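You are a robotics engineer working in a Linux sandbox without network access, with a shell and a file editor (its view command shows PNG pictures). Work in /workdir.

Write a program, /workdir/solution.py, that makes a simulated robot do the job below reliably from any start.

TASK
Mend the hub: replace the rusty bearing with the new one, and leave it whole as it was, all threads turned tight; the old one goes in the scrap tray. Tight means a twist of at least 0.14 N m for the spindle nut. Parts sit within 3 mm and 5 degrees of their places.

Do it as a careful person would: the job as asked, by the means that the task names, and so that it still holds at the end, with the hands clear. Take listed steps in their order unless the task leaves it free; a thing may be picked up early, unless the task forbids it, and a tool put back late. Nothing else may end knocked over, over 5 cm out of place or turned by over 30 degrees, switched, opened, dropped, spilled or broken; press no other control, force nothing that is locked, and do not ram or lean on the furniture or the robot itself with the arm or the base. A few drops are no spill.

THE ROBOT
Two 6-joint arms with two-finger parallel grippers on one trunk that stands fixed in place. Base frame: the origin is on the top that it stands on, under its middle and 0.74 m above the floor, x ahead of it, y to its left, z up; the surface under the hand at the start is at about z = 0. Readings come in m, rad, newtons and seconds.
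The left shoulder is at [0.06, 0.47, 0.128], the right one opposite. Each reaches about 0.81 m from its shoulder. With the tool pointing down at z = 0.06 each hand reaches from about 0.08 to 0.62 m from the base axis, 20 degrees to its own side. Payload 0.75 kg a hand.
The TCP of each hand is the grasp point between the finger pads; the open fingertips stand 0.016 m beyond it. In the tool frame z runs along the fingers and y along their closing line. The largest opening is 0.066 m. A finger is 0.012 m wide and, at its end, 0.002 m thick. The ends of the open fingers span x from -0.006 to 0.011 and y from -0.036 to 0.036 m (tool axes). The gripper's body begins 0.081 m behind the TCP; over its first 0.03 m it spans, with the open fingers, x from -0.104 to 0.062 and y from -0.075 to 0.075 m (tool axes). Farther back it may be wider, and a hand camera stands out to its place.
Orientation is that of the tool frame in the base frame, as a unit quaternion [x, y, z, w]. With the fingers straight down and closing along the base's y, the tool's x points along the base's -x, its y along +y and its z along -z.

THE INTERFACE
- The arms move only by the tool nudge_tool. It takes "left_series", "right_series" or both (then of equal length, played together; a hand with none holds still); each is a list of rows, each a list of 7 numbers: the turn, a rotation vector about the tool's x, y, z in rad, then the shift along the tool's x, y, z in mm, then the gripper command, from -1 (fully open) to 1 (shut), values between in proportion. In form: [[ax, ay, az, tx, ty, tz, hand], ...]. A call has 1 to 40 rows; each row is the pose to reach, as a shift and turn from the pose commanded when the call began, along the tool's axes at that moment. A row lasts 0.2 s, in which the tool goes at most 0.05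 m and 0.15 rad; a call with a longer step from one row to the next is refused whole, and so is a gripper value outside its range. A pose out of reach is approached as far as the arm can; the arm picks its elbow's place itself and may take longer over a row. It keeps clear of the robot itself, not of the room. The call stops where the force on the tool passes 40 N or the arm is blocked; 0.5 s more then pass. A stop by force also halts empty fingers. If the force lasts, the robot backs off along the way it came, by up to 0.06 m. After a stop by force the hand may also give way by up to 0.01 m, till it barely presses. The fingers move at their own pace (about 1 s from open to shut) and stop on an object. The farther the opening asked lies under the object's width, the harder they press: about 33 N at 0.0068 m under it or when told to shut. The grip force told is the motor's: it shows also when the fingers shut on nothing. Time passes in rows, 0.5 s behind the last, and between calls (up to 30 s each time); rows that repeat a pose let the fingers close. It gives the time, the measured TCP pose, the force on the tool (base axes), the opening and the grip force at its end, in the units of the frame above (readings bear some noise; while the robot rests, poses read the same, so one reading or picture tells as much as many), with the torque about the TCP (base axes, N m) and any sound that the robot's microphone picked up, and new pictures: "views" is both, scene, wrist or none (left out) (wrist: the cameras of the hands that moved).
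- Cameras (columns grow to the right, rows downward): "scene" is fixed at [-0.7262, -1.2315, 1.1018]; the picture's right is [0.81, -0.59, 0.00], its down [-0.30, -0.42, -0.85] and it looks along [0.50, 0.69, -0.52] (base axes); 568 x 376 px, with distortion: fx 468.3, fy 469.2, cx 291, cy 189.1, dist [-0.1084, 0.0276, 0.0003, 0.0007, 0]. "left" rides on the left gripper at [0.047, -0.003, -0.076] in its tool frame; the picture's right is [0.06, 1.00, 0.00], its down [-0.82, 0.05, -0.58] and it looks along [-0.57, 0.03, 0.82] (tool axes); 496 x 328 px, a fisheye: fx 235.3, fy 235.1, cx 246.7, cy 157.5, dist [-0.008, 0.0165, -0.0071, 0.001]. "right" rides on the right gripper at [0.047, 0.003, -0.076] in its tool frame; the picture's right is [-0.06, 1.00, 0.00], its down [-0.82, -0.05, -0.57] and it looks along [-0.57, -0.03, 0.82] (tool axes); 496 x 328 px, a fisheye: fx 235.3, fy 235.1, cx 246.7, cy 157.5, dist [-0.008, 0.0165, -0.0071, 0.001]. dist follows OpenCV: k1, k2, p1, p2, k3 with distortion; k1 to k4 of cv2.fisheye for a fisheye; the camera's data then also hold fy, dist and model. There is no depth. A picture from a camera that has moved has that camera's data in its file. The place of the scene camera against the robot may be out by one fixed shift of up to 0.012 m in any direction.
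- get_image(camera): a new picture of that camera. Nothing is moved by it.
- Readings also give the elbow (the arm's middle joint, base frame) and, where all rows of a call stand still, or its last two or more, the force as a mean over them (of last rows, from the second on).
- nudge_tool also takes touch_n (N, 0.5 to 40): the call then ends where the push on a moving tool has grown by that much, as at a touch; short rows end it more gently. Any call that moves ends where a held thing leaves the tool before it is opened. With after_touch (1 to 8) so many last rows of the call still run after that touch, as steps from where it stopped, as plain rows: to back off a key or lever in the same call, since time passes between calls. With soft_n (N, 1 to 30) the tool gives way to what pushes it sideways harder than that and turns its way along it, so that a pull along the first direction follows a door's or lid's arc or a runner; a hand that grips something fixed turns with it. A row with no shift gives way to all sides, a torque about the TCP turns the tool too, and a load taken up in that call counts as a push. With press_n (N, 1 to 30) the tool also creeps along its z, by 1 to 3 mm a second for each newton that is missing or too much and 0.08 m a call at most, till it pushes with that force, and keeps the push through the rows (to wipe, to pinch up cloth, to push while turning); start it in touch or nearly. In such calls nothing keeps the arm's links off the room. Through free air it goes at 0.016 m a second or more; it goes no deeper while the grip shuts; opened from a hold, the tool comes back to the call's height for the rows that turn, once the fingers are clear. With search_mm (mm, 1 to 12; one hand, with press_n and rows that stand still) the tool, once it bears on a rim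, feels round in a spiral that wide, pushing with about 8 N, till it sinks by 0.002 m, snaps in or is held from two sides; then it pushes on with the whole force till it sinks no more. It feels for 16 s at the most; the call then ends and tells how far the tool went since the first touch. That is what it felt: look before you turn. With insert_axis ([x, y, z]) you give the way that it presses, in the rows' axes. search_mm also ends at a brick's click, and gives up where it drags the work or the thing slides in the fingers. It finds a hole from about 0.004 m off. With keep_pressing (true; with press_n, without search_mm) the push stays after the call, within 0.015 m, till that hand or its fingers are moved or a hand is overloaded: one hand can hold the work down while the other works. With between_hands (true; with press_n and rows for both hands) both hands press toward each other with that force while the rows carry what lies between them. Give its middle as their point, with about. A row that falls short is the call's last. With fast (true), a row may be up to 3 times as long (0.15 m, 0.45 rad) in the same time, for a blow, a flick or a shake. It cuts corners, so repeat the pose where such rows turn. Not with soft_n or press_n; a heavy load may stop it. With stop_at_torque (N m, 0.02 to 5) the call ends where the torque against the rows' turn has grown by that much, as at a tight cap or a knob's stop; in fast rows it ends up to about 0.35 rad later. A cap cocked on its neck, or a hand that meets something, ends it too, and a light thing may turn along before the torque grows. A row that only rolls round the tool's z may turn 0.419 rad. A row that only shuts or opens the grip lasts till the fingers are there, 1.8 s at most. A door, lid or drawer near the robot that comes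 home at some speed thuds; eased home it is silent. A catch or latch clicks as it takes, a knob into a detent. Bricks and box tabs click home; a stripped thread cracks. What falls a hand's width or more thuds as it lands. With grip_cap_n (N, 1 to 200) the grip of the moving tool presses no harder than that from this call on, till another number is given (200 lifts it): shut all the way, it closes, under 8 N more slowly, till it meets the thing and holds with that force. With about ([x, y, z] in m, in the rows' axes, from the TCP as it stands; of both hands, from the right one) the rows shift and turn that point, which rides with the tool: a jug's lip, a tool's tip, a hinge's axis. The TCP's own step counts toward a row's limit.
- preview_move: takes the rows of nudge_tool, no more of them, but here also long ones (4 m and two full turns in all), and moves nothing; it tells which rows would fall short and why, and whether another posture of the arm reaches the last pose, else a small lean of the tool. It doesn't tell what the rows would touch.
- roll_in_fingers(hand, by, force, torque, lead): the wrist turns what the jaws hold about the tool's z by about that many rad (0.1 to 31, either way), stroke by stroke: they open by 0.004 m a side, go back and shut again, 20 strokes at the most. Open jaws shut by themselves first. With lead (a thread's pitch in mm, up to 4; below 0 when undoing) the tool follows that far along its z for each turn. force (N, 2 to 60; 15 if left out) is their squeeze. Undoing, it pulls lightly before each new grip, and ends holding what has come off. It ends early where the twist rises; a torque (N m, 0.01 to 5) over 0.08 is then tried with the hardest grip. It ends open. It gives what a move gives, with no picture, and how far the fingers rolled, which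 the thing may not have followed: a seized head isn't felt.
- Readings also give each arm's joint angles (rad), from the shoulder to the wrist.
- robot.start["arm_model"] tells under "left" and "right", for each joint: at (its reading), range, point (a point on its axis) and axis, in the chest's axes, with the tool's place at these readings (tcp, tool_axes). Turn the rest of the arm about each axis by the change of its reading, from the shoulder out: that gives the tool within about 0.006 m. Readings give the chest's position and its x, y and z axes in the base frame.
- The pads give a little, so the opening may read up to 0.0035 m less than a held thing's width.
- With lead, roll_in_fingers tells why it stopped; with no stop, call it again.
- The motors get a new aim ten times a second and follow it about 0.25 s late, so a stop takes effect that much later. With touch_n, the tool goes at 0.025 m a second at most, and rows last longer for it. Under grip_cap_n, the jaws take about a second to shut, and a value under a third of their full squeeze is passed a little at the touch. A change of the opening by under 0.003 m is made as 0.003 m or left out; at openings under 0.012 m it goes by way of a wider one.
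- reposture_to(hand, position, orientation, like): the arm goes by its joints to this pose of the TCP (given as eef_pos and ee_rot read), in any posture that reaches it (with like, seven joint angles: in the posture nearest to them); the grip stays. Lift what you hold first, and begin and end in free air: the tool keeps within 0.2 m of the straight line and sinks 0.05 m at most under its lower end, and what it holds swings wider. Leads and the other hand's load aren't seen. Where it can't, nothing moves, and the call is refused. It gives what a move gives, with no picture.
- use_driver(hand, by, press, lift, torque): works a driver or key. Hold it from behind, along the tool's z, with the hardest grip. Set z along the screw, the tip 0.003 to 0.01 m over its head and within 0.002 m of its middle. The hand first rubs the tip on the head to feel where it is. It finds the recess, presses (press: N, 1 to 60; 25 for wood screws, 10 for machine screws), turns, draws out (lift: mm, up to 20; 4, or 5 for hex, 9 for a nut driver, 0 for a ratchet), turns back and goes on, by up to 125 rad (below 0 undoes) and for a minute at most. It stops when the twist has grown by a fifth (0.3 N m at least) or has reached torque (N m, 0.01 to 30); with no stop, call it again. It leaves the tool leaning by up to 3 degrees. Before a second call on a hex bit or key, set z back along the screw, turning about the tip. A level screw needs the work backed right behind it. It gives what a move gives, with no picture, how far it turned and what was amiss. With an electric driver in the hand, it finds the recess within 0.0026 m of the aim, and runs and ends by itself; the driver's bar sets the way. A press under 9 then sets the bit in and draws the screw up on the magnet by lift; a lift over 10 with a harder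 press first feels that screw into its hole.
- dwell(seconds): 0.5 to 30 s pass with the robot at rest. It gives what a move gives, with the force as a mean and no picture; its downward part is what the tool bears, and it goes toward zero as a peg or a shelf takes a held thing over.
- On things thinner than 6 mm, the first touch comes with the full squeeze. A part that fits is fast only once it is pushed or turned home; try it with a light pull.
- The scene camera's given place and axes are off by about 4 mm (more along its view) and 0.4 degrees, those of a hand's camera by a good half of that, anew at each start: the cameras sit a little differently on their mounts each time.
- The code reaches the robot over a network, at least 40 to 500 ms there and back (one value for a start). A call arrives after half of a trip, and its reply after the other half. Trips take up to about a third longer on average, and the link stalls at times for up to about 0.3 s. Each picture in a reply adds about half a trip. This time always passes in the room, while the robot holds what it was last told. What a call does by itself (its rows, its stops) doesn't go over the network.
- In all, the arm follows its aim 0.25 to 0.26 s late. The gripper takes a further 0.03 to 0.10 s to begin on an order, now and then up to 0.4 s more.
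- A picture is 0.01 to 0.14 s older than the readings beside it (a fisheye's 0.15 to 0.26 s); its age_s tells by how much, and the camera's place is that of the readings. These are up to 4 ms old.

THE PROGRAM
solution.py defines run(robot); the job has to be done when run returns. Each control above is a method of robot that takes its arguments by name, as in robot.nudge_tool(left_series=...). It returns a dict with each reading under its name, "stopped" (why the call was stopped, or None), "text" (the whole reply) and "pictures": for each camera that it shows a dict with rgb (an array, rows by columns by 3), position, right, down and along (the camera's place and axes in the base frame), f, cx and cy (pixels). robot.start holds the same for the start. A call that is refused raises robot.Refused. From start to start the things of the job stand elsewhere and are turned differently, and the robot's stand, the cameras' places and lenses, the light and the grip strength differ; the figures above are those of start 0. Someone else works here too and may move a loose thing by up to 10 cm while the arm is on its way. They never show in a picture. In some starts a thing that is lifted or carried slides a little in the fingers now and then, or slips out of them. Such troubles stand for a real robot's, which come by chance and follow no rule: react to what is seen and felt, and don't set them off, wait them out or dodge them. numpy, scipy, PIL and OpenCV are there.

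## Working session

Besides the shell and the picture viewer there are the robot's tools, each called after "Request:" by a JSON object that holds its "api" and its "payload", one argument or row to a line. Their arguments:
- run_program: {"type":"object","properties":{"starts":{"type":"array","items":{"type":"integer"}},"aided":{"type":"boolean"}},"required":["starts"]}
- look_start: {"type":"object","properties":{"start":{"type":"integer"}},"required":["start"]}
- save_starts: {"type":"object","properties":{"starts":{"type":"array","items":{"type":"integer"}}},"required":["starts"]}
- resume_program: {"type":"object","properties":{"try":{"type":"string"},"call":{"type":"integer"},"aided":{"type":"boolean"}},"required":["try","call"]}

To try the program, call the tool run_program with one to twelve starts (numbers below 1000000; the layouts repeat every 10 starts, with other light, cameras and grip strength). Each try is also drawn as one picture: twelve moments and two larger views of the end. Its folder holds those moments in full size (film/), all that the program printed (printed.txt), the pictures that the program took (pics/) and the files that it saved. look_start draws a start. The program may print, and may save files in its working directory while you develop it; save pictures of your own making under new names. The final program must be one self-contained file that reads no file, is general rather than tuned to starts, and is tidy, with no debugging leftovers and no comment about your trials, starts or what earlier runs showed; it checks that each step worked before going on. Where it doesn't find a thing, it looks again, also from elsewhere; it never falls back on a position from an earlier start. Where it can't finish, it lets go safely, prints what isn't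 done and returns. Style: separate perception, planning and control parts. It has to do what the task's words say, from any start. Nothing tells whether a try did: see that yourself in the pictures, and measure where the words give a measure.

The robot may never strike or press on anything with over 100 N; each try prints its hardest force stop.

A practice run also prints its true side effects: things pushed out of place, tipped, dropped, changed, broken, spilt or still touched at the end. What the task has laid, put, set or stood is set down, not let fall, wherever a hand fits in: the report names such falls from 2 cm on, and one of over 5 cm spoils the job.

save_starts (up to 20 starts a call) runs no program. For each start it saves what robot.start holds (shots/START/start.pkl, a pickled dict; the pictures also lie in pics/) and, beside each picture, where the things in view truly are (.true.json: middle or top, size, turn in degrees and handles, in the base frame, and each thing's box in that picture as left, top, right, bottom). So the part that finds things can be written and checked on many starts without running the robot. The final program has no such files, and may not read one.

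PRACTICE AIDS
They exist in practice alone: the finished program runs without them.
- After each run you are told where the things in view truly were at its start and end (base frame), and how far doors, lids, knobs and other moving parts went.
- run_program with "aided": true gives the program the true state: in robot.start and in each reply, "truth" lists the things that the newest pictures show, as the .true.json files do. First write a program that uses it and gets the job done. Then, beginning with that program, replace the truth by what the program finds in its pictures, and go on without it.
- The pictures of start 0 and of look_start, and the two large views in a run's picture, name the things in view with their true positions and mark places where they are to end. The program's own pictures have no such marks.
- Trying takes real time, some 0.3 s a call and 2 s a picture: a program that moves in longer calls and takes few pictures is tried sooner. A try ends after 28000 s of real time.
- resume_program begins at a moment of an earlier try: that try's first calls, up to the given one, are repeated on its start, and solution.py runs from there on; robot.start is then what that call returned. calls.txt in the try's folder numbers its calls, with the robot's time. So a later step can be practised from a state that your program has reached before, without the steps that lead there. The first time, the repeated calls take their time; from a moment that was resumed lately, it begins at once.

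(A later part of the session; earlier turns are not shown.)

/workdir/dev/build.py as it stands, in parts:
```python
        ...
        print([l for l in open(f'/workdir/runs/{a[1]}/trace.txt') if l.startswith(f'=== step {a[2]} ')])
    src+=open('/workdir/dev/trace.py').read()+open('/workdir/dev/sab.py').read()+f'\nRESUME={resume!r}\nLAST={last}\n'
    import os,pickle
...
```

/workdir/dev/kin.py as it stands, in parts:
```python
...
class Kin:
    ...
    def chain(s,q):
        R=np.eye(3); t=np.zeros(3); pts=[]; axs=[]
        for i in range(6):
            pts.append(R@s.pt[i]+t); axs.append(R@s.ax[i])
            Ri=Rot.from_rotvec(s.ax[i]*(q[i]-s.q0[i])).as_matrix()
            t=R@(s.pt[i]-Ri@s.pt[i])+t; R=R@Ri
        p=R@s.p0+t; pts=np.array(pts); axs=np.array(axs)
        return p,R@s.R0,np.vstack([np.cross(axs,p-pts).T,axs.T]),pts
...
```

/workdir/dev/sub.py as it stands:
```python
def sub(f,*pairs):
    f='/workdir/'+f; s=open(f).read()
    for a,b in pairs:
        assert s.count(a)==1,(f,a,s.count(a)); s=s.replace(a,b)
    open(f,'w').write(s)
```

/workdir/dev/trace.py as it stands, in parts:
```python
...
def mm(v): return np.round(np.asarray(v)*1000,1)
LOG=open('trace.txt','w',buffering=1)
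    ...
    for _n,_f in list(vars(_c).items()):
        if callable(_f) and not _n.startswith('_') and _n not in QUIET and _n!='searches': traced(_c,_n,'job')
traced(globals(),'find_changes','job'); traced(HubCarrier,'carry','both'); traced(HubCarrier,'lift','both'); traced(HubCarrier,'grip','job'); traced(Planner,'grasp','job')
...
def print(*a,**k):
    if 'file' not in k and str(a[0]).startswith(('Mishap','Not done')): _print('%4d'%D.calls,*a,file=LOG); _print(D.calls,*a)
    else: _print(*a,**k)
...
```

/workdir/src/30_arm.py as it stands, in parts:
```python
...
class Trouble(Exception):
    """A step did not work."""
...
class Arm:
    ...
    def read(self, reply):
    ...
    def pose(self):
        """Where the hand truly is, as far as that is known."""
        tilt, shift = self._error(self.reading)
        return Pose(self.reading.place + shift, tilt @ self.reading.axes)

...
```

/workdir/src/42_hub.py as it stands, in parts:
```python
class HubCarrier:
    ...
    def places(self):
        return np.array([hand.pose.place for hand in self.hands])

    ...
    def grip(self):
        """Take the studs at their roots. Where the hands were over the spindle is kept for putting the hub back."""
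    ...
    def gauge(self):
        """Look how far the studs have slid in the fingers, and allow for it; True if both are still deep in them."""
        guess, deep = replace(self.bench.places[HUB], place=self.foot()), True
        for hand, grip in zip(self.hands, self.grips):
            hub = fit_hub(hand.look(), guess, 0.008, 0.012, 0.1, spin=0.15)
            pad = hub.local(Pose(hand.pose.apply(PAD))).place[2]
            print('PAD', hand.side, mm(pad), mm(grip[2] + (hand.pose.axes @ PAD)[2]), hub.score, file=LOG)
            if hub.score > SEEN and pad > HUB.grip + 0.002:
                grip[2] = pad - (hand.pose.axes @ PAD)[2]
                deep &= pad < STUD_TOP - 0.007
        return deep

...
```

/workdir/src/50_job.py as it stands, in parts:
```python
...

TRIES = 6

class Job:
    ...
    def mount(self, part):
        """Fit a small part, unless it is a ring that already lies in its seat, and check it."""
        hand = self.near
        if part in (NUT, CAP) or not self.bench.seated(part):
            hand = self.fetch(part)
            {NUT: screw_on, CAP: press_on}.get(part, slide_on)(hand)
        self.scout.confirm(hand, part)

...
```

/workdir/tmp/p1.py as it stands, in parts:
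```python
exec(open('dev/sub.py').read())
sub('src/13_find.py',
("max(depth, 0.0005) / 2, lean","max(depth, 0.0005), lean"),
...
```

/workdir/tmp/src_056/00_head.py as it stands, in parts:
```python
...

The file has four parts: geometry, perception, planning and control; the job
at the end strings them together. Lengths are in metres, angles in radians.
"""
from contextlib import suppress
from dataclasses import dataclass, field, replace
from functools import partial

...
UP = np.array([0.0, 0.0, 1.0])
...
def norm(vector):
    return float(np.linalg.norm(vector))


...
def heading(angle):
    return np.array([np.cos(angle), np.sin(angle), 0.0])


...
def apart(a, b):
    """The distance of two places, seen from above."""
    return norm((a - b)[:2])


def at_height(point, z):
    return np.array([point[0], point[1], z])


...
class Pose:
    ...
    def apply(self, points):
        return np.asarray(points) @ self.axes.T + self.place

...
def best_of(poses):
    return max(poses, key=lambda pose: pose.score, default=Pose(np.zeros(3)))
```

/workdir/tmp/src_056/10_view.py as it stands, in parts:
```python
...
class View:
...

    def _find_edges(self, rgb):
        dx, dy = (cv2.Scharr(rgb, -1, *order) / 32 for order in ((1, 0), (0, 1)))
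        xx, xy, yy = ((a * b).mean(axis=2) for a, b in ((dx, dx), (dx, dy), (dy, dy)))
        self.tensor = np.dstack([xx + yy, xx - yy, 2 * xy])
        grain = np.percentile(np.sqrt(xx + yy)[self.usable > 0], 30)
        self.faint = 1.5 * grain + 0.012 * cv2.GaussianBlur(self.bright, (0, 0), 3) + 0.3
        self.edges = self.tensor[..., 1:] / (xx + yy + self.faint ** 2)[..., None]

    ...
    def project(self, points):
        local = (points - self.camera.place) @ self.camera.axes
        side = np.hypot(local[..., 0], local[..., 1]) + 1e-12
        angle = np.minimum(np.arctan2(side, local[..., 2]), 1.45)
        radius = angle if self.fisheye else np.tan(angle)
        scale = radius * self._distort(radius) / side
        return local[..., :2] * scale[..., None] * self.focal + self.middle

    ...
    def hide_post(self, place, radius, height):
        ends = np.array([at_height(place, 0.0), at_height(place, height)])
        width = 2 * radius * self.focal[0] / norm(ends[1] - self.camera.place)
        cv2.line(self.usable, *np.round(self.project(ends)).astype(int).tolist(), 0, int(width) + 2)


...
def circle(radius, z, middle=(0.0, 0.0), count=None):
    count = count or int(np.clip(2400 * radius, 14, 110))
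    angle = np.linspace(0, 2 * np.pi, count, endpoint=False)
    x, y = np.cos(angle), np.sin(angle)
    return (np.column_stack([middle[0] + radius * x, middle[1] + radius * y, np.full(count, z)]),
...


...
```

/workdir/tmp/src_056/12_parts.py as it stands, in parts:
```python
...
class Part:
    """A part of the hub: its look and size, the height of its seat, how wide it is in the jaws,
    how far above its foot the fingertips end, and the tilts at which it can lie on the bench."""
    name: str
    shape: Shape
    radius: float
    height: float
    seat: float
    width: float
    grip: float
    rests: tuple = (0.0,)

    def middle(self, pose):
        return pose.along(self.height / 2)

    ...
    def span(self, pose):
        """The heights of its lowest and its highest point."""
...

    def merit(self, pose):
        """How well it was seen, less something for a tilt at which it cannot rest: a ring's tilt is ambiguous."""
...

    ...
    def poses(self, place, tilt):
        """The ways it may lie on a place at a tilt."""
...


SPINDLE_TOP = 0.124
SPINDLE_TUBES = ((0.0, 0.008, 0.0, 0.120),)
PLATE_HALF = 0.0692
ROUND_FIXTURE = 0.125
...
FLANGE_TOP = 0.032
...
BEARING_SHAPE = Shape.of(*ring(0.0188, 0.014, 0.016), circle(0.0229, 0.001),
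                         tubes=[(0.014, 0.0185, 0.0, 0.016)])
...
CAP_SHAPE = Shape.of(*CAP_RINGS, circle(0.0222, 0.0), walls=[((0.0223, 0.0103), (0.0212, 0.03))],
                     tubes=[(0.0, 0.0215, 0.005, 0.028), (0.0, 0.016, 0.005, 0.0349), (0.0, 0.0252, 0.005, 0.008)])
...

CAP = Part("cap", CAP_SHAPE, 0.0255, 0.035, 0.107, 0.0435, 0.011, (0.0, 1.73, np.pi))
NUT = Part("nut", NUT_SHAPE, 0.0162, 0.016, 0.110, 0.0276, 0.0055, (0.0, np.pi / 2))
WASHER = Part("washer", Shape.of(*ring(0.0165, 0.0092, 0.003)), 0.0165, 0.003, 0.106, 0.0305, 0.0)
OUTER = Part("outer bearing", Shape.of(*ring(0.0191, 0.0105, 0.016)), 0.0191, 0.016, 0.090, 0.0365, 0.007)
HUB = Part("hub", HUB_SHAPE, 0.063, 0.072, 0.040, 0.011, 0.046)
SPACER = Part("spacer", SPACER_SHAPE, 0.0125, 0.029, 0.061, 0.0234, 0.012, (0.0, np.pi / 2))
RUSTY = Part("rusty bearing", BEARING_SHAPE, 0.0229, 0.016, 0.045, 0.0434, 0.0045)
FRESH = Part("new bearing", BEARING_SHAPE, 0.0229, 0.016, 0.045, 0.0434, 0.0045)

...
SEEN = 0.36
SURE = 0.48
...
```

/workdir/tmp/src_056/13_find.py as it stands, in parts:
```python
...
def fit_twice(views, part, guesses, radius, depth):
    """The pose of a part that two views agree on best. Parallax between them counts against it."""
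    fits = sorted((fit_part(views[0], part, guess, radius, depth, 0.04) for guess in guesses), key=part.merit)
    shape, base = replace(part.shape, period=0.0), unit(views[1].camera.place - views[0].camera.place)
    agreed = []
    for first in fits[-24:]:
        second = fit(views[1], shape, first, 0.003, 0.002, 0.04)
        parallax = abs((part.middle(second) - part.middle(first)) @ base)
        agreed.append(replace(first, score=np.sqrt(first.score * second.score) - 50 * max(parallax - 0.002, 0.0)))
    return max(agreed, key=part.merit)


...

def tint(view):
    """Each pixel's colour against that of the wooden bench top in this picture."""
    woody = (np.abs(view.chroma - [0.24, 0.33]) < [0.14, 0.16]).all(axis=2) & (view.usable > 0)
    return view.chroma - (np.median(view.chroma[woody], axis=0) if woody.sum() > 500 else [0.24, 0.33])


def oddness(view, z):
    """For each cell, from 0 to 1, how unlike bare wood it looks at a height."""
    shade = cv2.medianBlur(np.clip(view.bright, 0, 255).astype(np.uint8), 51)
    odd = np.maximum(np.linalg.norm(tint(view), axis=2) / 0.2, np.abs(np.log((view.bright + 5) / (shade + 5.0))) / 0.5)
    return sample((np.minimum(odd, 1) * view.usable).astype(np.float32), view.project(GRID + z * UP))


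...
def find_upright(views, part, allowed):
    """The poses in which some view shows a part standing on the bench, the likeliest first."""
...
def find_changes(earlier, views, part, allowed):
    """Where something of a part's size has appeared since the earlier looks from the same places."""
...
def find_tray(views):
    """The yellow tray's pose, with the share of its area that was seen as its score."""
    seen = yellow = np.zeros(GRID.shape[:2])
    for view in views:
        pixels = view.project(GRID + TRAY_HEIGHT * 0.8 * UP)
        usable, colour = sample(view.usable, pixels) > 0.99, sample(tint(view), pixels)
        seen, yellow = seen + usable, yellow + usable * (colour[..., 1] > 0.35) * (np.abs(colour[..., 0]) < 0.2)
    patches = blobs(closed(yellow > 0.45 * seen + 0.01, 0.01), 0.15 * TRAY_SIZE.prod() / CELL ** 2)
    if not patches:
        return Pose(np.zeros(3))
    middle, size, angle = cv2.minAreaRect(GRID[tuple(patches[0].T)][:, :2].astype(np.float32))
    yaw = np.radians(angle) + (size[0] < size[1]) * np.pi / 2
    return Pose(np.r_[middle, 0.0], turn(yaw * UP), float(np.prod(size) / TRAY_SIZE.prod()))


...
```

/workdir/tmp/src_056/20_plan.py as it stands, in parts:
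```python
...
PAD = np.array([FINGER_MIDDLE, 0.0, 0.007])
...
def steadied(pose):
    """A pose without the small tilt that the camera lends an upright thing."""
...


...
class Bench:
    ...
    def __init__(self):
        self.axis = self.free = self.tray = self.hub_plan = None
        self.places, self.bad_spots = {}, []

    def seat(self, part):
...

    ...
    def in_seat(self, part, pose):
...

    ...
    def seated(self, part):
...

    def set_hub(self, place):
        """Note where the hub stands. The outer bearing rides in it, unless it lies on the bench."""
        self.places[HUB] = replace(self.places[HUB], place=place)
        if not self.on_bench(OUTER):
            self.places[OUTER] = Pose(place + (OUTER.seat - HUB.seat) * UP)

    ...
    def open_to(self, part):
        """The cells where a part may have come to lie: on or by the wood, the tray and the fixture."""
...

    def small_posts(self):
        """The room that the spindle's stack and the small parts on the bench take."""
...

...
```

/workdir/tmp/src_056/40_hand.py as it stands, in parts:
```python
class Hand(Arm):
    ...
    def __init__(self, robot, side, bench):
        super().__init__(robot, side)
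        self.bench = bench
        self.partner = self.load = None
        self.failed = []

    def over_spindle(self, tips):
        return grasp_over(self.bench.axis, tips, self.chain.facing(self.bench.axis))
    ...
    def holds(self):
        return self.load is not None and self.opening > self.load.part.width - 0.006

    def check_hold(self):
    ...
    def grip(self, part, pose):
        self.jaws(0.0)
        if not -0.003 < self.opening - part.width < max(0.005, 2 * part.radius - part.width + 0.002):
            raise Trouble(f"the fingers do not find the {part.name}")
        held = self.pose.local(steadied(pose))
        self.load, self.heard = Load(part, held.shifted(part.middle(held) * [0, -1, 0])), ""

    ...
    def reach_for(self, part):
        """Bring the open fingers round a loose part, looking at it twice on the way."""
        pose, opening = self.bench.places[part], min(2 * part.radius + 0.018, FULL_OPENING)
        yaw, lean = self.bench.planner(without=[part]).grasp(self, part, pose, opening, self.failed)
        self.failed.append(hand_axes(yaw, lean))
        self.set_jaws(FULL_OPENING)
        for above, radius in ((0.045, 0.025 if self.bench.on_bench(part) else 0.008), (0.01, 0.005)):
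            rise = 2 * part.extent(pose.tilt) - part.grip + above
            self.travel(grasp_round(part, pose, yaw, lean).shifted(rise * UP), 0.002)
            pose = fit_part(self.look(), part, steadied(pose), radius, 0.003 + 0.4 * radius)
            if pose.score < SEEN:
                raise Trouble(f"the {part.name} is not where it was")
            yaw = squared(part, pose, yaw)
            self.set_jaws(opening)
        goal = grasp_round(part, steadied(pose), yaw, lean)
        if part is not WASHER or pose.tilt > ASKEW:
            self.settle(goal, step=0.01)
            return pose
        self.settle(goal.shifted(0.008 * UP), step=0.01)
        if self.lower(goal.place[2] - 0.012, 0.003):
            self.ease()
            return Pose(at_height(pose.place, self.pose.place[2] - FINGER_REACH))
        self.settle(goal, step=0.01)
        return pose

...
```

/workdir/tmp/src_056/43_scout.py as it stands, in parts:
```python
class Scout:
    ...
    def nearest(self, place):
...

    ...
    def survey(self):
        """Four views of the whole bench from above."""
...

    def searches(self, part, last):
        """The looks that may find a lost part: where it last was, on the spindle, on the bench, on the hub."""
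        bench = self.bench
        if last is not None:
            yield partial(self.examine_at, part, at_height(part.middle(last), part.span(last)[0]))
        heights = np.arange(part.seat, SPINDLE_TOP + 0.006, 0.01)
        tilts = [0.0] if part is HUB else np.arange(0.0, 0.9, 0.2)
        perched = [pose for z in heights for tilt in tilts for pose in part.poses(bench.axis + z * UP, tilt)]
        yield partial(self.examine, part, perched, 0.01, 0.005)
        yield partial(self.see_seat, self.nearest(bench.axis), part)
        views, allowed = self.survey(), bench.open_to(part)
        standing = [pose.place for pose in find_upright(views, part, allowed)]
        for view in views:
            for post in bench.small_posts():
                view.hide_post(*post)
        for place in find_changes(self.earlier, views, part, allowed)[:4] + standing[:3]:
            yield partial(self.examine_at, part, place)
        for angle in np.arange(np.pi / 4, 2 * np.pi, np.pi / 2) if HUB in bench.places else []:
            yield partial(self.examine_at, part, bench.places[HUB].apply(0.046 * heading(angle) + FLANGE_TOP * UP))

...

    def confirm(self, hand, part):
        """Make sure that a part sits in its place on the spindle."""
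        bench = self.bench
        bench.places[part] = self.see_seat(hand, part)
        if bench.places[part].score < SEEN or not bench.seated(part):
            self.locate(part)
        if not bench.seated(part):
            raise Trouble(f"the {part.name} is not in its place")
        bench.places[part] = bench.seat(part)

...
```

View /workdir/tmp/m.png

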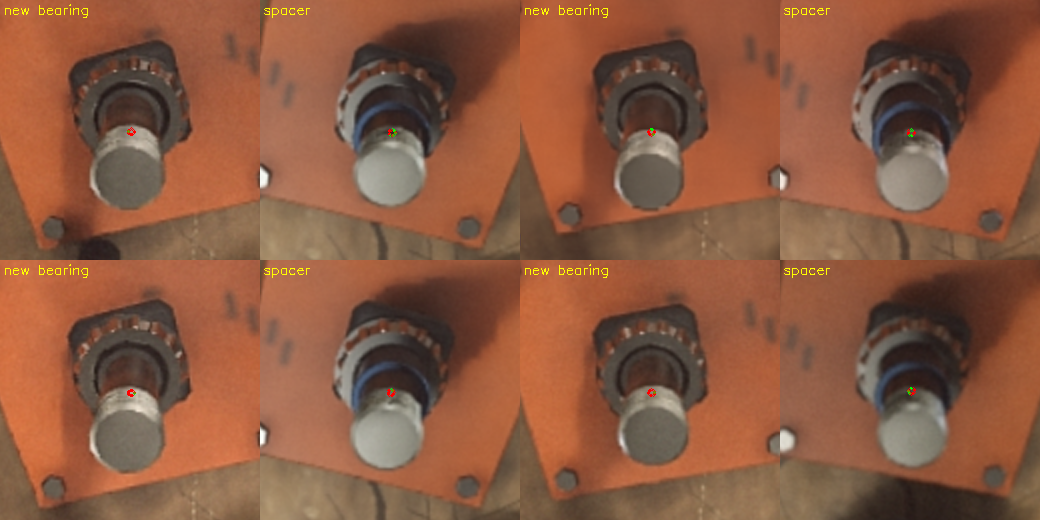

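```bash
cd /workdir && python3 - <<'EOF'
import sys; sys.path.insert(0,'dev')
from sub import sub
sub('src/42_hub.py',("""            print('PAD', hand.side, mm(pad), mm(grip[2] + (hand.pose.axes @ PAD)[2]), hub.score, file=LOG)
""",""))
sub('src/12_parts.py',
('''    """A part of the hub: its look and size, the height of its seat, how wide it is in the jaws,
    how far above its foot the fingertips end, and the tilts at which it can lie on the bench."""
    name: str
    shape: Shape
''','''    """A part of the hub: its edges, its tint against the wood, its size, the height of its seat, how wide it is
    in the jaws, how far above its foot the fingertips end, and the tilts at which it can lie on the bench."""
    name: str
    shape: Shape
    colour: tuple
'''),
('''CAP = Part("cap", CAP_SHAPE, 0.0255''','''RED, BRASS, STEEL, BLUED, RUST = (0.55, -0.16), (-0.04, 0.18), (-0.08, -0.18), (-0.05, -0.26), (0.17, -0.1)
CAP = Part("cap", CAP_SHAPE, RED, 0.0255'''),
('NUT_SHAPE, 0.0162','NUT_SHAPE, BRASS, 0.0162'),
('0.003)), 0.0165','0.003)), BLUED, 0.0165'),
('0.016)), 0.0191','0.016)), STEEL, 0.0191'),
('HUB_SHAPE, 0.063','HUB_SHAPE, None, 0.063'),
('SPACER_SHAPE, 0.0125','SPACER_SHAPE, BLUED, 0.0125'),
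('"rusty bearing", BEARING_SHAPE,','"rusty bearing", BEARING_SHAPE, RUST,'),
('"new bearing", BEARING_SHAPE,','"new bearing", BEARING_SHAPE, STEEL,'))
sub('src/13_find.py',
('''    """The pose of a part that two views agree on best. Parallax between them counts against it."""
''','''    """The pose of a part that two views agree on best. Parallax between them and a wrong colour count against it."""
'''),
('''        agreed.append(replace(first, score=np.sqrt(first.score * second.score) - 50 * max(parallax - 0.002, 0.0)))
''','''        doubt = 50 * max(parallax - 0.002, 0.0) + 1.2 * max(off_colour(views[0], part, first) - 0.12, 0.0)
        agreed.append(replace(first, score=np.sqrt(first.score * second.score) - doubt))
'''),
('''def tint(view):
    """Each pixel's colour against that of the wooden bench top in this picture."""
    woody = (np.abs(view.chroma - [0.24, 0.33]) < [0.14, 0.16]).all(axis=2) & (view.usable > 0)
    return view.chroma - (np.median(view.chroma[woody], axis=0) if woody.sum() > 500 else [0.24, 0.33])
''','''def off_colour(view, part, pose):
    """How far the colour at a pose is from that of a part."""
    pixels = view.project(pose.apply(circle(0.8 * part.radius, part.height / 2)[0]))
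    colours = sample(view.tint, pixels)[sample(view.usable, pixels) > 0.99]
    return norm(np.minimum(np.median(colours, axis=0), RED[0]) - part.colour) if part.colour and len(colours) else 0.0
'''),
('np.linalg.norm(tint(view), axis=2)','np.linalg.norm(view.tint, axis=2)'),
('''sample(tint(view), pixels)
        seen, yellow''','''sample(view.tint, pixels)
        seen, yellow'''),
('''sample(tint(view), pixels)
        seen, wood''','''sample(view.tint, pixels)
        seen, wood'''))
sub('src/10_view.py',
('''    def _find_edges(self, rgb):
''','''    @cached_property
    def tint(self):
        """Each pixel's colour against that of the wooden bench top in this picture."""
        woody = (np.abs(self.chroma - WOOD) < [0.14, 0.16]).all(axis=2) & (self.usable > 0)
        return self.chroma - (np.median(self.chroma[woody], axis=0) if woody.sum() > 500 else WOOD)

    def _find_edges(self, rgb):
'''),
('''perception

def sample''','''perception

WOOD = np.array([0.24, 0.33], np.float32)


def sample'''))
sub('src/00_head.py',('import partial','import cached_property, partial'))
sub('src/20_plan.py',
('''        self.places, self.bad_spots = {}, []
''','''        self.places, self.bad_spots, self.misses = {}, [], []
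'''),
('''    def set_hub(self, place):
''','''    def miss(self, part):
        """Note that a part was not where it seemed to be."""
        if part in self.places:
            self.misses.append((part, part.middle(self.places[part])))

    def belief(self, part, pose, expected):
        """How likely a find is: more so on the spindle if it was lost there, less so where it was missed."""
        misses = sum(other is part and norm(place - part.middle(pose)) < 0.008 for other, place in self.misses)
        return part.merit(pose) + 0.08 * (expected and self.in_seat(part, pose)) - 0.12 * misses

    def set_hub(self, place):
'''))
sub('src/40_hand.py',
('''        return self.load is not None and self.opening > self.load.part.width - 0.006
''','''        return self.load is not None and self.opening > max(self.load.part.width - 0.006, SPINDLE_WIDTH + 0.002)
'''),
('''            raise Trouble(f"the fingers do not find the {part.name}")
''','''            self.bench.miss(part)
            raise Trouble(f"the fingers do not find the {part.name}")
'''),
('''                raise Trouble(f"the {part.name} is not where it was")
''','''                self.bench.miss(part)
                raise Trouble(f"the {part.name} is not where it was")
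'''),
('''        self.failed = []

    def comes_free''','''        self.failed, self.bench.misses = [], []

    def comes_free'''),
('''        self.load = None
        if self.jaw > 0''','''        if self.load and apart(self.pose.place, self.bench.axis) < 0.015:
            self.bench.places[self.load.part] = self.bench.seat(self.load.part)
        self.load = None
        if self.jaw > 0'''))
sub('src/12_parts.py',('SPINDLE_TOP = 0.124\n','SPINDLE_TOP = 0.124\nSPINDLE_WIDTH = 0.0175\n'))
s=open('src/43_scout.py').read()
a=s.index('    def searches('); b=s.index('    def confirm(')
s=s[:a]+'''    def spindle_looks(self, part):
        heights = np.arange(part.seat, SPINDLE_TOP + 0.006, 0.01)
        tilts = [0.0] if part is HUB else np.arange(0.0, 0.9, 0.2)
        perched = [pose for z in heights for tilt in tilts for pose in part.poses(self.bench.axis + z * UP, tilt)]
        yield partial(self.examine, part, perched, 0.01, 0.005)
        yield partial(self.see_seat, self.nearest(self.bench.axis), part)

    def bench_looks(self, part):
        views, allowed = self.survey(), self.bench.open_to(part)
        standing = [pose.place for pose in find_upright(views, part, allowed)]
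        for view in views:
            for post in self.bench.small_posts():
                view.hide_post(*post)
        for place in find_changes(self.earlier, views, part, allowed)[:4] + standing[:3]:
            yield partial(self.examine_at, part, place)

    def flange_looks(self, part):
        for angle in np.arange(np.pi / 4, 2 * np.pi, np.pi / 2) if HUB in self.bench.places else []:
            yield partial(self.examine_at, part, self.bench.places[HUB].apply(0.046 * heading(angle) + FLANGE_TOP * UP))

    def locate(self, part):
        """Find a part that is not where it was thought to be: near there, on the spindle, the bench or the hub."""
        bench, best = self.bench, best_of([])
        last = bench.places.pop(part, None)
        expected = last is not None and apart(part.middle(last), bench.axis) < 0.015
        searches = [self.spindle_looks(part), self.bench_looks(part)][::1 if expected else -1]
        if last is not None and not expected:
            searches.insert(0, [partial(self.examine_at, part, at_height(part.middle(last), part.span(last)[0]))])
        belief = partial(bench.belief, part, expected=expected)
        for look in chain(*searches, self.flange_looks(part)):
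            with suppress(Trouble):
                best = max(best, look(), key=belief)
            if belief(best) > SURE:
                break
        if best.score < SEEN:
            raise Trouble(f"the {part.name} is not to be seen")
        bench.places[part] = steadied(best)
        if bench.seated(part):
            bench.places[part].place = bench.seat(part).place

'''+s[b:]
open('src/43_scout.py','w').write(s)
sub('src/00_head.py',('partial\n','partial\nfrom itertools import chain\n'))
sub('src/50_job.py',
('''        """Fit a small part, unless it is a ring that already lies in its seat, and check it."""
        hand = self.near
        if part in (NUT, CAP) or not self.bench.seated(part):
''','''        """Fit a small part, unless it has come with the hub, and check it."""
        hand = self.near
        if part is not OUTER or not self.bench.seated(part):
'''),('TRIES = 6','TRIES = 8'))
sub('dev/trace.py',("and _n!='searches'","and not _n.endswith('_looks')"))
EOF
python3 dev/build.py dev; grep -n "chain" src/*.py | grep -v "\.chain\b" | head
```

```text
built 2234 lines
undefined [] unused [] [] long []
src/00_head.py:9:from itertools import chain
src/43_scout.py:146:        for look in chain(*searches, self.flange_looks(part)):
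```

Request:
{"api": "run_program", "payload": {
  "starts": [23,24,25,26,27,28,29,30,31,32],
  "aided": true
}}

```text
start 23: the program ran to its end; ended at 1256 s after 695 calls; force stops 0; side effects: none; picture: runs/058_start23/film.png
truly, at the start (base frame, m): new bearing middle [0.212, 0.185, 0.008], turned 31.0 degrees; four-stud hub middle [0.16, 0.05, 0.076], turned 90.0 degrees; red grease cap middle [0.16, 0.05, 0.125], turned 90.0 degrees; scrap tray top [0.024, -0.187, 0.004], turned 101.0 degrees; scrap tray middle [0.024, -0.187, 0.014], turned 101.0 degrees
truly, at the end (base frame, m): four-stud hub middle [0.159, 0.051, 0.076], turned 86.0 degrees; red grease cap middle [0.159, 0.051, 0.125], turned -45.0 degrees; rusty bearing middle [0.028, -0.193, 0.012], turned 109.0 degrees; scrap tray top [0.024, -0.186, 0.004], turned 101.0 degrees; scrap tray middle [0.024, -0.186, 0.014], turned 101.0 degrees
=== finished 695

start 24: the program ran to its end; ended at 1726 s after 828 calls; force stops 0; side effects: none; picture: runs/058_start24/film.png
truly, at the start (base frame, m): new bearing middle [0.132, -0.12, 0.008], turned 32.0 degrees; four-stud hub middle [0.14, 0.05, 0.076], turned -90.0 degrees; red grease cap middle [0.14, 0.05, 0.125], turned -90.0 degrees; hub leaflet middle [0.388, 0.146, 0.133], turned -81.0 degrees; scrap tray middle [0.085, 0.246, 0.014], turned -79.0 degrees
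truly, at the end (base frame, m): four-stud hub middle [0.141, 0.05, 0.076], turned -82.0 degrees; red grease cap middle [0.141, 0.05, 0.125], turned -167.0 degrees; rusty bearing middle [0.083, 0.242, 0.012], turned -97.0 degrees; scrap tray top [0.085, 0.246, 0.004], turned -79.0 degrees; scrap tray middle [0.085, 0.246, 0.014], turned -79.0 degrees; hub leaflet middle [0.388, 0.146, 0.133], turned -81.0 degrees
539 Mishap: the outer bearing is not in its place.
=== finished 828

start 25: the program ran to its end; ended at 1434 s after 725 calls; force stops 0; side effects: none; picture: runs/058_start25/film.png
truly, at the start (base frame, m): new bearing middle [0.183, -0.159, 0.008], turned 12.0 degrees; four-stud hub middle [0.14, 0.05, 0.076], turned -90.0 degrees; red grease cap middle [0.14, 0.05, 0.125], turned -90.0 degrees; scrap tray top [0.086, 0.222, 0.004], turned -100.0 degrees; hub leaflet middle [0.417, 0.171, 0.133], turned -105.0 degrees; scrap tray middle [0.086, 0.222, 0.014], turned -100.0 degrees
truly, at the end (base frame, m): four-stud hub middle [0.141, 0.049, 0.076], turned -97.0 degrees; red grease cap middle [0.141, 0.049, 0.125], turned -91.0 degrees; rusty bearing middle [0.082, 0.227, 0.012], turned -97.0 degrees; scrap tray top [0.086, 0.222, 0.004], turned -100.0 degrees; scrap tray middle [0.086, 0.222, 0.014], turned -100.0 degrees; hub leaflet middle [0.417, 0.171, 0.133], turned -105.0 degrees
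=== finished 725

start 26: the program ran to its end; ended at 1464 s after 745 calls; force stops 0; side effects: none; picture: runs/058_start26/film.png
truly, at the start (base frame, m): new bearing middle [0.143, -0.106, 0.008], turned 159.0 degrees; four-stud hub middle [0.14, 0.05, 0.076], turned -90.0 degrees; red grease cap middle [0.14, 0.05, 0.125], turned -90.0 degrees; scrap tray top [0.069, 0.278, 0.004], turned -91.0 degrees; scrap tray middle [0.069, 0.278, 0.014], turned -91.0 degrees; hub leaflet middle [0.432, 0.073, 0.133], turned -101.0 degrees
truly, at the end (base frame, m): four-stud hub middle [0.14, 0.051, 0.076], turned -102.0 degrees; red grease cap middle [0.14, 0.051, 0.125], turned -81.0 degrees; rusty bearing middle [0.068, 0.282, 0.012], turned -107.0 degrees; scrap tray top [0.069, 0.278, 0.004], turned -91.0 degrees; scrap tray middle [0.069, 0.278, 0.014], turned -91.0 degrees; hub leaflet middle [0.432, 0.073, 0.133], turned -101.0 degrees
=== finished 745

start 27: the program ran to its end; ended at 1487 s after 771 calls; force stops 0; side effects: none; picture: runs/058_start27/film.png
truly, at the start (base frame, m): new bearing middle [0.247, -0.062, 0.008], turned 151.0 degrees; four-stud hub middle [0.14, 0.05, 0.076], turned -90.0 degrees; red grease cap middle [0.14, 0.05, 0.125], turned -90.0 degrees; scrap tray top [0.178, 0.32, 0.004], turned -70.0 degrees; scrap tray middle [0.178, 0.32, 0.014], turned -70.0 degrees; hub leaflet middle [0.427, 0.148, 0.133], turned -85.0 degrees
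truly, at the end (base frame, m): four-stud hub middle [0.14, 0.051, 0.076], turned -96.0 degrees; red grease cap middle [0.14, 0.051, 0.125], turned 59.0 degrees; rusty bearing middle [0.179, 0.322, 0.012], turned -95.0 degrees; scrap tray top [0.178, 0.32, 0.004], turned -70.0 degrees; scrap tray middle [0.178, 0.32, 0.014], turned -70.0 degrees; hub leaflet middle [0.427, 0.148, 0.133], turned -85.0 degrees
396 Mishap: the left arm was stopped on its way: stopped in row 7 (left hand): the held thing left the tool; the commanded pose is now the measured one.
554 Mishap: the left arm was stopped on its way: stopped in row 5 (left hand): the held thing left the tool; the commanded pose is now the measured one.
=== finished 771

start 28: the program ran to its end; ended at 1513 s after 783 calls; force stops 0; side effects: none; picture: runs/058_start28/film.png
truly, at the start (base frame, m): new bearing middle [0.133, -0.157, 0.008], turned -139.0 degrees; four-stud hub middle [0.14, 0.05, 0.076], turned -90.0 degrees; red grease cap middle [0.14, 0.05, 0.125], turned -90.0 degrees; scrap tray top [0.139, 0.296, 0.004], turned -63.0 degrees; hub leaflet middle [0.398, 0.047, 0.133], turned -101.0 degrees; scrap tray middle [0.139, 0.296, 0.014], turned -63.0 degrees
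truly, at the end (base frame, m): four-stud hub middle [0.14, 0.051, 0.076], turned -97.0 degrees; red grease cap middle [0.14, 0.051, 0.125], turned 89.0 degrees; rusty bearing middle [0.143, 0.303, 0.012], turned -77.0 degrees; scrap tray top [0.139, 0.296, 0.004], turned -63.0 degrees; scrap tray middle [0.139, 0.296, 0.014], turned -63.0 degrees; hub leaflet middle [0.398, 0.047, 0.133], turned -101.0 degrees
34 Mishap: the new bearing is not where it was.
=== finished 783

start 29: the program ran to its end; ended at 1283 s after 712 calls; force stops 0; side effects: none; picture: runs/058_start29/film.png
truly, at the start (base frame, m): new bearing middle [0.158, -0.238, 0.008], turned -88.0 degrees; four-stud hub middle [0.14, 0.05, 0.076], turned -90.0 degrees; red grease cap middle [0.14, 0.05, 0.125], turned -90.0 degrees; scrap tray top [0.194, 0.287, 0.004], turned -74.0 degrees; hub leaflet middle [0.393, 0.109, 0.133], turned -90.0 degrees; scrap tray middle [0.194, 0.287, 0.014], turned -74.0 degrees
truly, at the end (base frame, m): four-stud hub middle [0.14, 0.051, 0.076], turned -94.0 degrees; red grease cap middle [0.14, 0.051, 0.125], turned -75.0 degrees; rusty bearing middle [0.188, 0.293, 0.012], turned -86.0 degrees; scrap tray top [0.194, 0.287, 0.004], turned -74.0 degrees; scrap tray middle [0.194, 0.287, 0.014], turned -74.0 degrees; hub leaflet middle [0.393, 0.109, 0.133], turned -90.0 degrees
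=== finished 712

start 30: the program ran to its end; ended at 1720 s after 803 calls; force stops 0; side effects: none; picture: runs/058_start30/film.png
truly, at the start (base frame, m): new bearing middle [0.151, -0.19, 0.008], turned 143.0 degrees; four-stud hub middle [0.14, 0.05, 0.076], turned -90.0 degrees; red grease cap middle [0.14, 0.05, 0.125], turned -90.0 degrees; scrap tray top [0.054, 0.26, 0.004], turned -103.0 degrees; hub leaflet middle [0.447, 0.123, 0.133], turned -99.0 degrees; scrap tray middle [0.054, 0.26, 0.014], turned -103.0 degrees
truly, at the end (base frame, m): four-stud hub middle [0.141, 0.05, 0.076], turned -96.0 degrees; red grease cap middle [0.141, 0.05, 0.125], turned -104.0 degrees; rusty bearing middle [0.057, 0.258, 0.012], turned -94.0 degrees; scrap tray top [0.054, 0.26, 0.004], turned -103.0 degrees; scrap tray middle [0.054, 0.26, 0.014], turned -103.0 degrees; hub leaflet middle [0.447, 0.123, 0.133], turned -99.0 degrees
312 Mishap: the rusty bearing slipped from the fingers.
528 Mishap: the outer bearing is not in its place.
574 Mishap: the left arm was stopped on its way: stopped in row 5 (left hand): the held thing left the tool; the commanded pose is now the measured one.
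=== finished 803

start 31: the program ran to its end; ended at 1312 s after 708 calls; force stops 0; side effects: none; picture: runs/058_start31/film.png
truly, at the start (base frame, m): new bearing middle [0.027, -0.176, 0.008], turned -72.0 degrees; four-stud hub middle [0.14, -0.05, 0.076], turned -90.0 degrees; red grease cap middle [0.14, -0.05, 0.125], turned -90.0 degrees; scrap tray top [0.164, 0.168, 0.004], turned -91.0 degrees; hub leaflet middle [0.416, 0.058, 0.133], turned -98.0 degrees
truly, at the end (base frame, m): four-stud hub middle [0.139, -0.05, 0.076], turned -82.0 degrees; small outer bearing middle [0.14, -0.05, 0.098], turned -82.0 degrees; spindle washer middle [0.14, -0.05, 0.108], turned -87.0 degrees; spindle nut middle [0.14, -0.05, 0.118], turned 78.0 degrees; red grease cap middle [0.139, -0.05, 0.125], turned -88.0 degrees; rusty bearing middle [0.167, 0.169, 0.012], turned -79.0 degrees; scrap tray top [0.164, 0.168, 0.004], turned -91.0 degrees; scrap tray middle [0.164, 0.168, 0.014], turned -91.0 degrees; hub leaflet middle [0.416, 0.058, 0.133], turned -98.0 degrees
=== finished 708

start 32: the program ran to its end; ended at 1892 s after 921 calls; force stops 1, the hardest at 40 N; side effects: none; picture: runs/058_start32/film.png
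truly, at the start (base frame, m): new bearing middle [0.181, 0.196, 0.008], turned 2.0 degrees; four-stud hub middle [0.16, 0.05, 0.076], turned 90.0 degrees; red grease cap middle [0.16, 0.05, 0.125], turned 90.0 degrees; scrap tray top [0.132, -0.114, 0.004], turned 97.0 degrees
truly, at the end (base frame, m): four-stud hub middle [0.16, 0.051, 0.076], turned 93.0 degrees; red grease cap middle [0.16, 0.051, 0.125], turned 3.0 degrees; rusty bearing middle [0.129, -0.119, 0.012], turned 107.0 degrees; scrap tray top [0.132, -0.114, 0.004], turned 97.0 degrees; scrap tray middle [0.132, -0.114, 0.014], turned 97.0 degrees
538 Mishap: the outer bearing is not in its place.
617 Mishap: the washer is not where it was.
854 Mishap: the cap does not snap in.
=== finished 921
```

```bash
cd /workdir && for s in 24 26 31 25; do echo "== $s"; grep "W four-stud\|=== step \(9\|15\|16\|18\|19\) " runs/058_start$s/trace.txt | sed 's/was.*//' | cut -c1-110; done
```

```text
== 24
  51      W four-stud hub [0.14, 0.05, 0.076] tilt 0 yaw -92.0 
=== step 9 after call 215 lift off the hub
 246     W four-stud hub [0.14, 0.05, 0.132] tilt 2 yaw -91.0 
 265     W four-stud hub [0.24, -0.093, 0.036] tilt 0 yaw -87.0 
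=== step 15 after call 456 put back the hub
 488     W four-stud hub [0.24, -0.094, 0.057] tilt 2 yaw -91.0 
 489     W four-stud hub [0.241, -0.094, 0.059] tilt 2 yaw -91.0 
 493     W four-stud hub [0.141, 0.049, 0.135] tilt 1 yaw -95.0 
 518     W four-stud hub [0.141, 0.049, 0.076] tilt 0 yaw -89.0 
=== step 16 after call 524 fit the outer bearing
=== step 18 after call 659 fit the nut
 787     W four-stud hub [0.141, 0.05, 0.076] tilt 0 yaw -82.0 
=== step 19 after call 787 fit the cap
== 26
  76      W four-stud hub [0.14, 0.051, 0.076] tilt 0 yaw -96.0 
=== step 9 after call 237 lift off the hub
 270     W four-stud hub [0.139, 0.051, 0.13] tilt 1 yaw -98.0 
 289     W four-stud hub [0.163, -0.098, 0.036] tilt 0 yaw -101.0 
=== step 15 after call 479 put back the hub
 513     W four-stud hub [0.161, -0.099, 0.056] tilt 5 yaw -100.0 
 514     W four-stud hub [0.162, -0.099, 0.058] tilt 5 yaw -101.0 
 518     W four-stud hub [0.137, 0.052, 0.139] tilt 4 yaw -98.0 
 519     W four-stud hub [0.136, 0.052, 0.137] tilt 4 yaw -98.0 
 543     W four-stud hub [0.14, 0.051, 0.076] tilt 0 yaw -102.0 
=== step 16 after call 549 fit the outer bearing
=== step 18 after call 590 fit the nut
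=== step 19 after call 705 fit the cap
== 31
=== step 9 after call 222 lift off the hub
 253     W four-stud hub [0.14, -0.05, 0.131] tilt 2 yaw -89.0 
 272     W four-stud hub [0.107, -0.185, 0.036] tilt 0 yaw -86.0 
=== step 15 after call 451 put back the hub
 480     W four-stud hub [0.108, -0.184, 0.055] tilt 6 yaw -89.0 
 481     W four-stud hub [0.108, -0.183, 0.057] tilt 5 yaw -88.0 
 485     W four-stud hub [0.141, -0.048, 0.137] tilt 3 yaw -92.0 
 510     W four-stud hub [0.139, -0.051, 0.076] tilt 0 yaw -84.0 
=== step 16 after call 516 fit the outer bearing
=== step 18 after call 553 fit the nut
 669     W four-stud hub [0.139, -0.051, 0.076] tilt 0 yaw -82.0 
=== step 19 after call 669 fit the cap
== 25
=== step 9 after call 226 lift off the hub
 256     W four-stud hub [0.138, 0.049, 0.13] tilt 0 yaw -94.0 
 257     W four-stud hub [0.139, 0.049, 0.132] tilt 0 yaw -95.0 
 275     W four-stud hub [0.15, -0.109, 0.036] tilt 0 yaw -95.0 
=== step 15 after call 456 put back the hub
 489     W four-stud hub [0.149, -0.11, 0.056] tilt 3 yaw -95.0 
 490     W four-stud hub [0.15, -0.109, 0.059] tilt 3 yaw -96.0 
 494     W four-stud hub [0.138, 0.049, 0.14] tilt 2 yaw -90.0 
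 519     W four-stud hub [0.141, 0.049, 0.076] tilt 0 yaw -97.0 
=== step 16 after call 525 fit the outer bearing
=== step 18 after call 568 fit the nut
=== step 19 after call 681 fit the cap
```

```bash
cd /workdir && for s in 24 30 32; do echo "== $s"; n=$(grep -n "=== step 15" runs/058_start$s/trace.txt | cut -d: -f1); m=$(grep -n "=== step 16" runs/058_start$s/trace.txt | cut -d: -f1); sed -n "$((n+30)),${m}p" runs/058_start$s/trace.txt | grep -A30 "gauge True" | tail -n +2 | grep -v "~\|survey\|remember\|jaws\|gauge" | sed 's/Tz[-0-9.]* w0.01[0-9]*//g; s/was.*//' | cut -c1-150 | tail -24; done
```

```text
== 24
 491    . carry n1  l [109.   91.2 185.1] off[  1.   1. -10.] F[  4. -17.  -6.]  r [178.8  10.8 180.5] off[ -6.   -0.4 -11. ] F[-1.  8.  1.] 
 492    . carry n1  l [109.8  91.2 153.1] off[ 1.2  0.9 -6.6] F[ 1. -6.  0.]  r [177.4   8.4 148.9] off[ -7.4  -2.3 -10.8] F[-1.  5. -2.] 
 493     W four-stud hub [0.141, 0.049, 0.135] tilt 1 yaw -95.0 
 493     W small outer bearing [0.142, 0.049, 0.157] tilt 1 yaw -94.0 
 495    . carry n1  l [109.7  92.3 147.9] off[ 1.5  1.8 -7.3] F[ 3. -3. -1.]  r [177.1   9.2 143.4] off[ -9.2  -3.3 -11. ] F[-5. -5. -4.] 
 496    . carry n1  l [110.5  92.3 138.6] off[ 2.6  2.7 -7.3] F[ 3. -1. -1.]  r [179.7  11.2 133.8] off[ -8.5  -2.2 -10.9] F[-3. -1. -0.] 
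 497    . carry n1  l [110.4  90.9 133.5] off[ 3.5  2.3 -7.5] F[ 3. -2.  0.]  r [179.8   9.9 128.7] off[ -7.5  -2.6 -10.8] F[-3.  1. -1.] 
 497    > put_down 0.06996
 498       .. l [110.3  91.1 129.8] off[ 3.4  2.5 -7.2] F[ 2. -3.  2.]  r [179.9  10.1 125.1] off[ -7.4  -2.4 -10.4] F[-2.  3. -1.] 
 499       .. l [110.4  91.  126.1] off[ 3.5  2.4 -6.9] F[ 3. -2.  1.]  r [179.8   9.7 121.4] off[ -7.5  -2.8 -10.1] F[-1.  4. -0.] 
 500       .. l [110.3  91.7 122.6] off[ 3.4  3.1 -6.4] F[ 2. -2.  1.]  r [179.7  10.2 118.4] off[-7.6 -2.3 -9.1] F[-1.  3. -1.] 
 501       .. l [109.9  92.1 118.2] off[ 3.   3.5 -6.8] F[ 3. -1.  0.]  r [180.1  11.  113.7] off[-7.2 -1.5 -9.8] F[-2.  2. -0.] 
 502       .. l [109.8  91.6 114.3] off[ 2.9  3.  -6.7] F[ 2. -3. -0.]  r [179.8  10.7 109.5] off[ -7.5  -1.8 -10. ] F[-2.  0. -0.] 
 503       .. l [109.9  91.5 110.3] off[ 3.   2.9 -6.7] F[ 3. -3.  1.]  r [179.8  10.4 105.8] off[-7.5 -2.1 -9.7] F[-1.  4. -1.] 
 504       .. l [109.8  91.  105.2] off[ 2.9  2.4 -7.8] F[ 3. -2.  1.]  r [179.7  10.  100.9] off[ -7.6  -2.5 -10.6] F[-2.  3. -1.] 
 505       .. l [109.5  90.6 102.5] off[ 2.6  2.  -6.5] F[ 3. -4.  1.]  r [179.4   9.2  98. ] off[-7.9 -3.3 -9.5] F[-2.  6. -0.] 
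 506       .. l [109.8  90.6  98.7] off[ 2.9  2.  -6.3] F[ 3. -4.  1.]  r [179.5   9.2  94.1] off[-7.8 -3.3 -9.4] F[-1.  3. -1.] 
 507       .. l [109.7  91.1  94.5] off[ 2.8  2.5 -6.5] F[ 5. -3.  1.]  r [179.8  10.   89.8] off[-7.5 -2.5 -9.7] F[-2.  4. -0.] 
 508       .. l [108.2  89.8  93.5] off[ 1.3  1.2 -3.5] F[1. 1. 9.]  r [180.6  11.1  90.1] off[-6.7 -1.4 -5.4] F[-1.  0.  5.] 
 509       .. l [107.3  88.6  93.7] off[ 0.4 -0.   0.7] F[-0.  3. 13.]  r [181.7  11.9  89.7] off[-5.6 -0.6 -1.8] F[1. 4. 8.] 
 509    < put_down True
 518     W four-stud hub [0.141, 0.049, 0.076] tilt 0 yaw -89.0 
 518     W small outer bearing [0.143, 0.05, 0.131] tilt 2 yaw -93.0 
=== step 16 after call 524 fit the outer bearing
== 30
 480    . carry n1  l [181.9  90.4 184.6] off[ -4.7  -1.4 -10.3] F[  4. -17.  -5.]  r [105.2  17.6 181.7] off[ 5.7 -0.4 -9.2] F[ 4.  4. -1.] 
 481    . carry n1  l [180.8  90.7 155. ] off[-4.6 -0.7 -5.4] F[-2. -5. -2.]  r [104.   15.8 150.7] off[ 4.8 -0.8 -8. ] F[ 4.  5. -0.] 
 482     W four-stud hub [0.141, 0.051, 0.138] tilt 3 yaw -93.0 
 482     W small outer bearing [0.141, 0.05, 0.16] tilt 3 yaw -86.0 
 484    . carry n1  l [180.2  89.6 146.5] off[-5.7 -1.6 -4. ] F[-3. -4.  0.]  r [103.6  13.9 142.2] off[  3.9  -2.6 -10.2] F[ 4.  4. -2.] 
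 485    . carry n1  l [181.2  91.  135.8] off[-6.  -1.3 -3.3] F[-3. -3.  1.]  r [103.9  15.2 132.7] off[  3.6  -3.  -11.9] F[ 2.  4. -3.] 
 486    . carry n1  l [181.9  90.5 130.2] off[-5.8 -1.6 -3.2] F[-3. -3.  1.]  r [104.2  15.  128.7] off[  3.7  -3.4 -12.6] F[ 3.  1. -3.] 
 486    > put_down 0.06969
 487       .. l [182.1  90.9 126.5] off[-5.6 -1.2 -2.9] F[-1. -4.  2.]  r [104.2  15.5 125.3] off[  3.7  -2.9 -12. ] F[ 3.  2. -4.] 
 488       .. l [182.1  90.7 122.5] off[-5.6 -1.4 -2.9] F[-4. -5.  2.]  r [104.   14.9 121.7] off[  3.5  -3.5 -11.6] F[ 2.  3. -3.] 
 489       .. l [182.4  90.7 118.7] off[-5.3 -1.4 -2.7] F[-2. -2.  2.]  r [104.1  15.4 118.2] off[  3.6  -3.  -11.1] F[ 3.  2. -2.] 
 490       .. l [182.5  91.1 114.3] off[-5.2 -1.  -3.1] F[-4. -2.  0.]  r [103.8  15.6 114.2] off[  3.3  -2.8 -11.1] F[ 2.  3. -3.] 
 491       .. l [183.   91.  110.4] off[-4.7 -1.1 -3. ] F[-3. -4.  2.]  r [103.8  15.4 110.3] off[  3.3  -3.  -11. ] F[ 2.  4. -2.] 
 492       .. l [183.   91.4 106.5] off[-4.7 -0.7 -2.9] F[-2. -4.  1.]  r [103.7  15.7 106.3] off[  3.2  -2.7 -11. ] F[ 1.  4. -2.] 
 493       .. l [183.5  91.  102.2] off[-4.2 -1.1 -3.2] F[-2. -4.  2.]  r [103.9  15.3 102.1] off[  3.4  -3.1 -11.2] F[ 2.  4. -3.] 
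 494       .. l [183.5  90.7  98.3] off[-4.2 -1.4 -3.1] F[-3. -4.  2.]  r [103.7  14.9  98.7] off[  3.2  -3.5 -10.6] F[ 3.  2. -3.] 
 495       .. l [183.5  91.1  94.7] off[-4.2 -1.  -2.7] F[-2. -4.  3.]  r [103.7  15.2  95. ] off[  3.2  -3.2 -10.3] F[ 3.  4. -3.] 
 496       .. l [183.5  91.2  91. ] off[-4.2 -0.9 -2.4] F[-1. -3.  6.]  r [103.3  15.2  91.4] off[ 2.8 -3.2 -9.9] F[2. 2. 1.] 
 497       .. l [184.4  90.3  91.1] off[-3.3 -1.8  1.7] F[ 0. -2.  7.]  r [102.   16.2  90.8] off[ 1.5 -2.2 -6.5] F[2. 2. 4.] 
 498       .. l [185.3  89.5  90.8] off[-2.4 -2.6  5.4] F[-1.  2. 14.]  r [101.1  17.4  90.6] off[ 0.6 -1.  -2.7] F[0. 0. 9.] 
 498    < put_down True
 507     W four-stud hub [0.141, 0.05, 0.076] tilt 0 yaw -96.0 
 507     W small outer bearing [0.141, 0.05, 0.129] tilt 0 yaw -86.0 
=== step 16 after call 513 fit the outer bearing
== 32
 493    . carry n1  l [121.4  90.3 184.1] off[ -1.    2.9 -12.8] F[  1. -16.  -6.]  r [188.6  10.7 180.5] off[-1.5 -2.2 -8.7] F[ 7. 18. -3.] 
 494    . carry n1  l [123.7  90.4 155.2] off[ 0.   3.8 -8.6] F[-1. -2. -2.]  r [189.1   9.6 148.9] off[-1.5 -1.8 -8.4] F[ 1.  2. -0.] 
 495     W four-stud hub [0.16, 0.053, 0.137] tilt 3 yaw 88.0 
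 495     W small outer bearing [0.161, 0.051, 0.159] tilt 3 yaw 88.0 
 497    . carry n1  l [123.9  89.3 146.9] off[ 1.2  3.7 -7.8] F[ 2. -1. -0.]  r [189.3   8.  140.8] off[ -1.2  -3.2 -11.2] F[-0.  0. -0.] 
 498    . carry n1  l [123.1  90.1 138.7] off[ 1.7  4.2 -5.1] F[ 1. -2.  1.]  r [188.7   8.5 133.6] off[ -1.7  -3.9 -11.2] F[ 0.  3. -2.] 
 499    . carry n1  l [123.1  89.2 130.1] off[ 2.3  3.7 -6.1] F[ 1. -1.  2.]  r [188.9   8.6 127.9] off[ -2.1  -4.3 -12. ] F[ 0.  0. -3.] 
 499    > put_down 0.06916
 500       .. l [122.6  88.9 125.9] off[ 1.8  3.4 -6.3] F[ 1.  2. -0.]  r [189.1   8.8 124. ] off[ -1.9  -4.1 -11.9] F[ 2. -0. -2.] 
 501       .. l [122.2  88.3 122.7] off[ 1.4  2.8 -5.5] F[ 0. -1.  0.]  r [189.    8.5 120.9] off[ -2.   -4.4 -11. ] F[ 1.  2. -2.] 
 502       .. l [121.9  88.5 119.2] off[ 1.1  3.  -5. ] F[ 0. -1.  0.]  r [188.5   8.6 117.7] off[ -2.5  -4.3 -10.2] F[ 1.  1. -2.] 
 503       .. l [121.9  88.6 114.8] off[ 1.1  3.1 -5.4] F[0. 1. 0.]  r [188.7   8.7 113.5] off[ -2.3  -4.2 -10.4] F[ 1. -0. -3.] 
 504       .. l [121.8  88.8 111. ] off[ 1.   3.3 -5.2] F[ 1. -1.  0.]  r [188.9   9.3 109.8] off[ -2.1  -3.6 -10.1] F[ 0.  2. -2.] 
 505       .. l [122.1  89.3 107.8] off[ 1.3  3.8 -4.4] F[-1. -1.  1.]  r [188.8   9.5 106.5] off[-2.2 -3.4 -9.4] F[ 1.  0. -2.] 
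 506       .. l [122.4  89.  103. ] off[ 1.6  3.5 -5.2] F[ 0. -1. -0.]  r [189.    9.3 102.1] off[-2.  -3.6 -9.8] F[ 0.  1. -2.] 
 507       .. l [122.2  88.   98.7] off[ 1.4  2.5 -5.5] F[ 0. -0.  1.]  r [188.7   8.1  97.6] off[ -2.3  -4.8 -10.3] F[ 1.  2. -2.] 
 508       .. l [121.7  88.1  94.6] off[ 0.9  2.6 -5.6] F[ 0. -2.  1.]  r [188.5   8.4  93.6] off[ -2.5  -4.5 -10.3] F[-1.  1. -2.] 
 509       .. l [121.9  87.7  91.9] off[ 1.1  2.2 -4.3] F[-0.  1.  4.]  r [189.    8.8  90.5] off[-2.  -4.1 -9.4] F[2. 0. 1.] 
 510       .. l [121.2  86.5  91.9] off[ 0.4  1.  -0.3] F[-1.  1. 11.]  r [190.1   9.2  90.1] off[-0.9 -3.7 -5.8] F[1. 1. 4.] 
 511       .. l [120.5  85.5  91.8] off[-0.3  0.   3.6] F[-0.  5. 14.]  r [191.2  10.3  89.8] off[ 0.2 -2.6 -2.1] F[2. 0. 8.] 
 511    < put_down True
 520     W four-stud hub [0.16, 0.05, 0.076] tilt 0 yaw 92.0 
 520     W small outer bearing [0.16, 0.051, 0.114] tilt 1 yaw 89.0 
=== step 16 after call 526 fit the outer bearing
```

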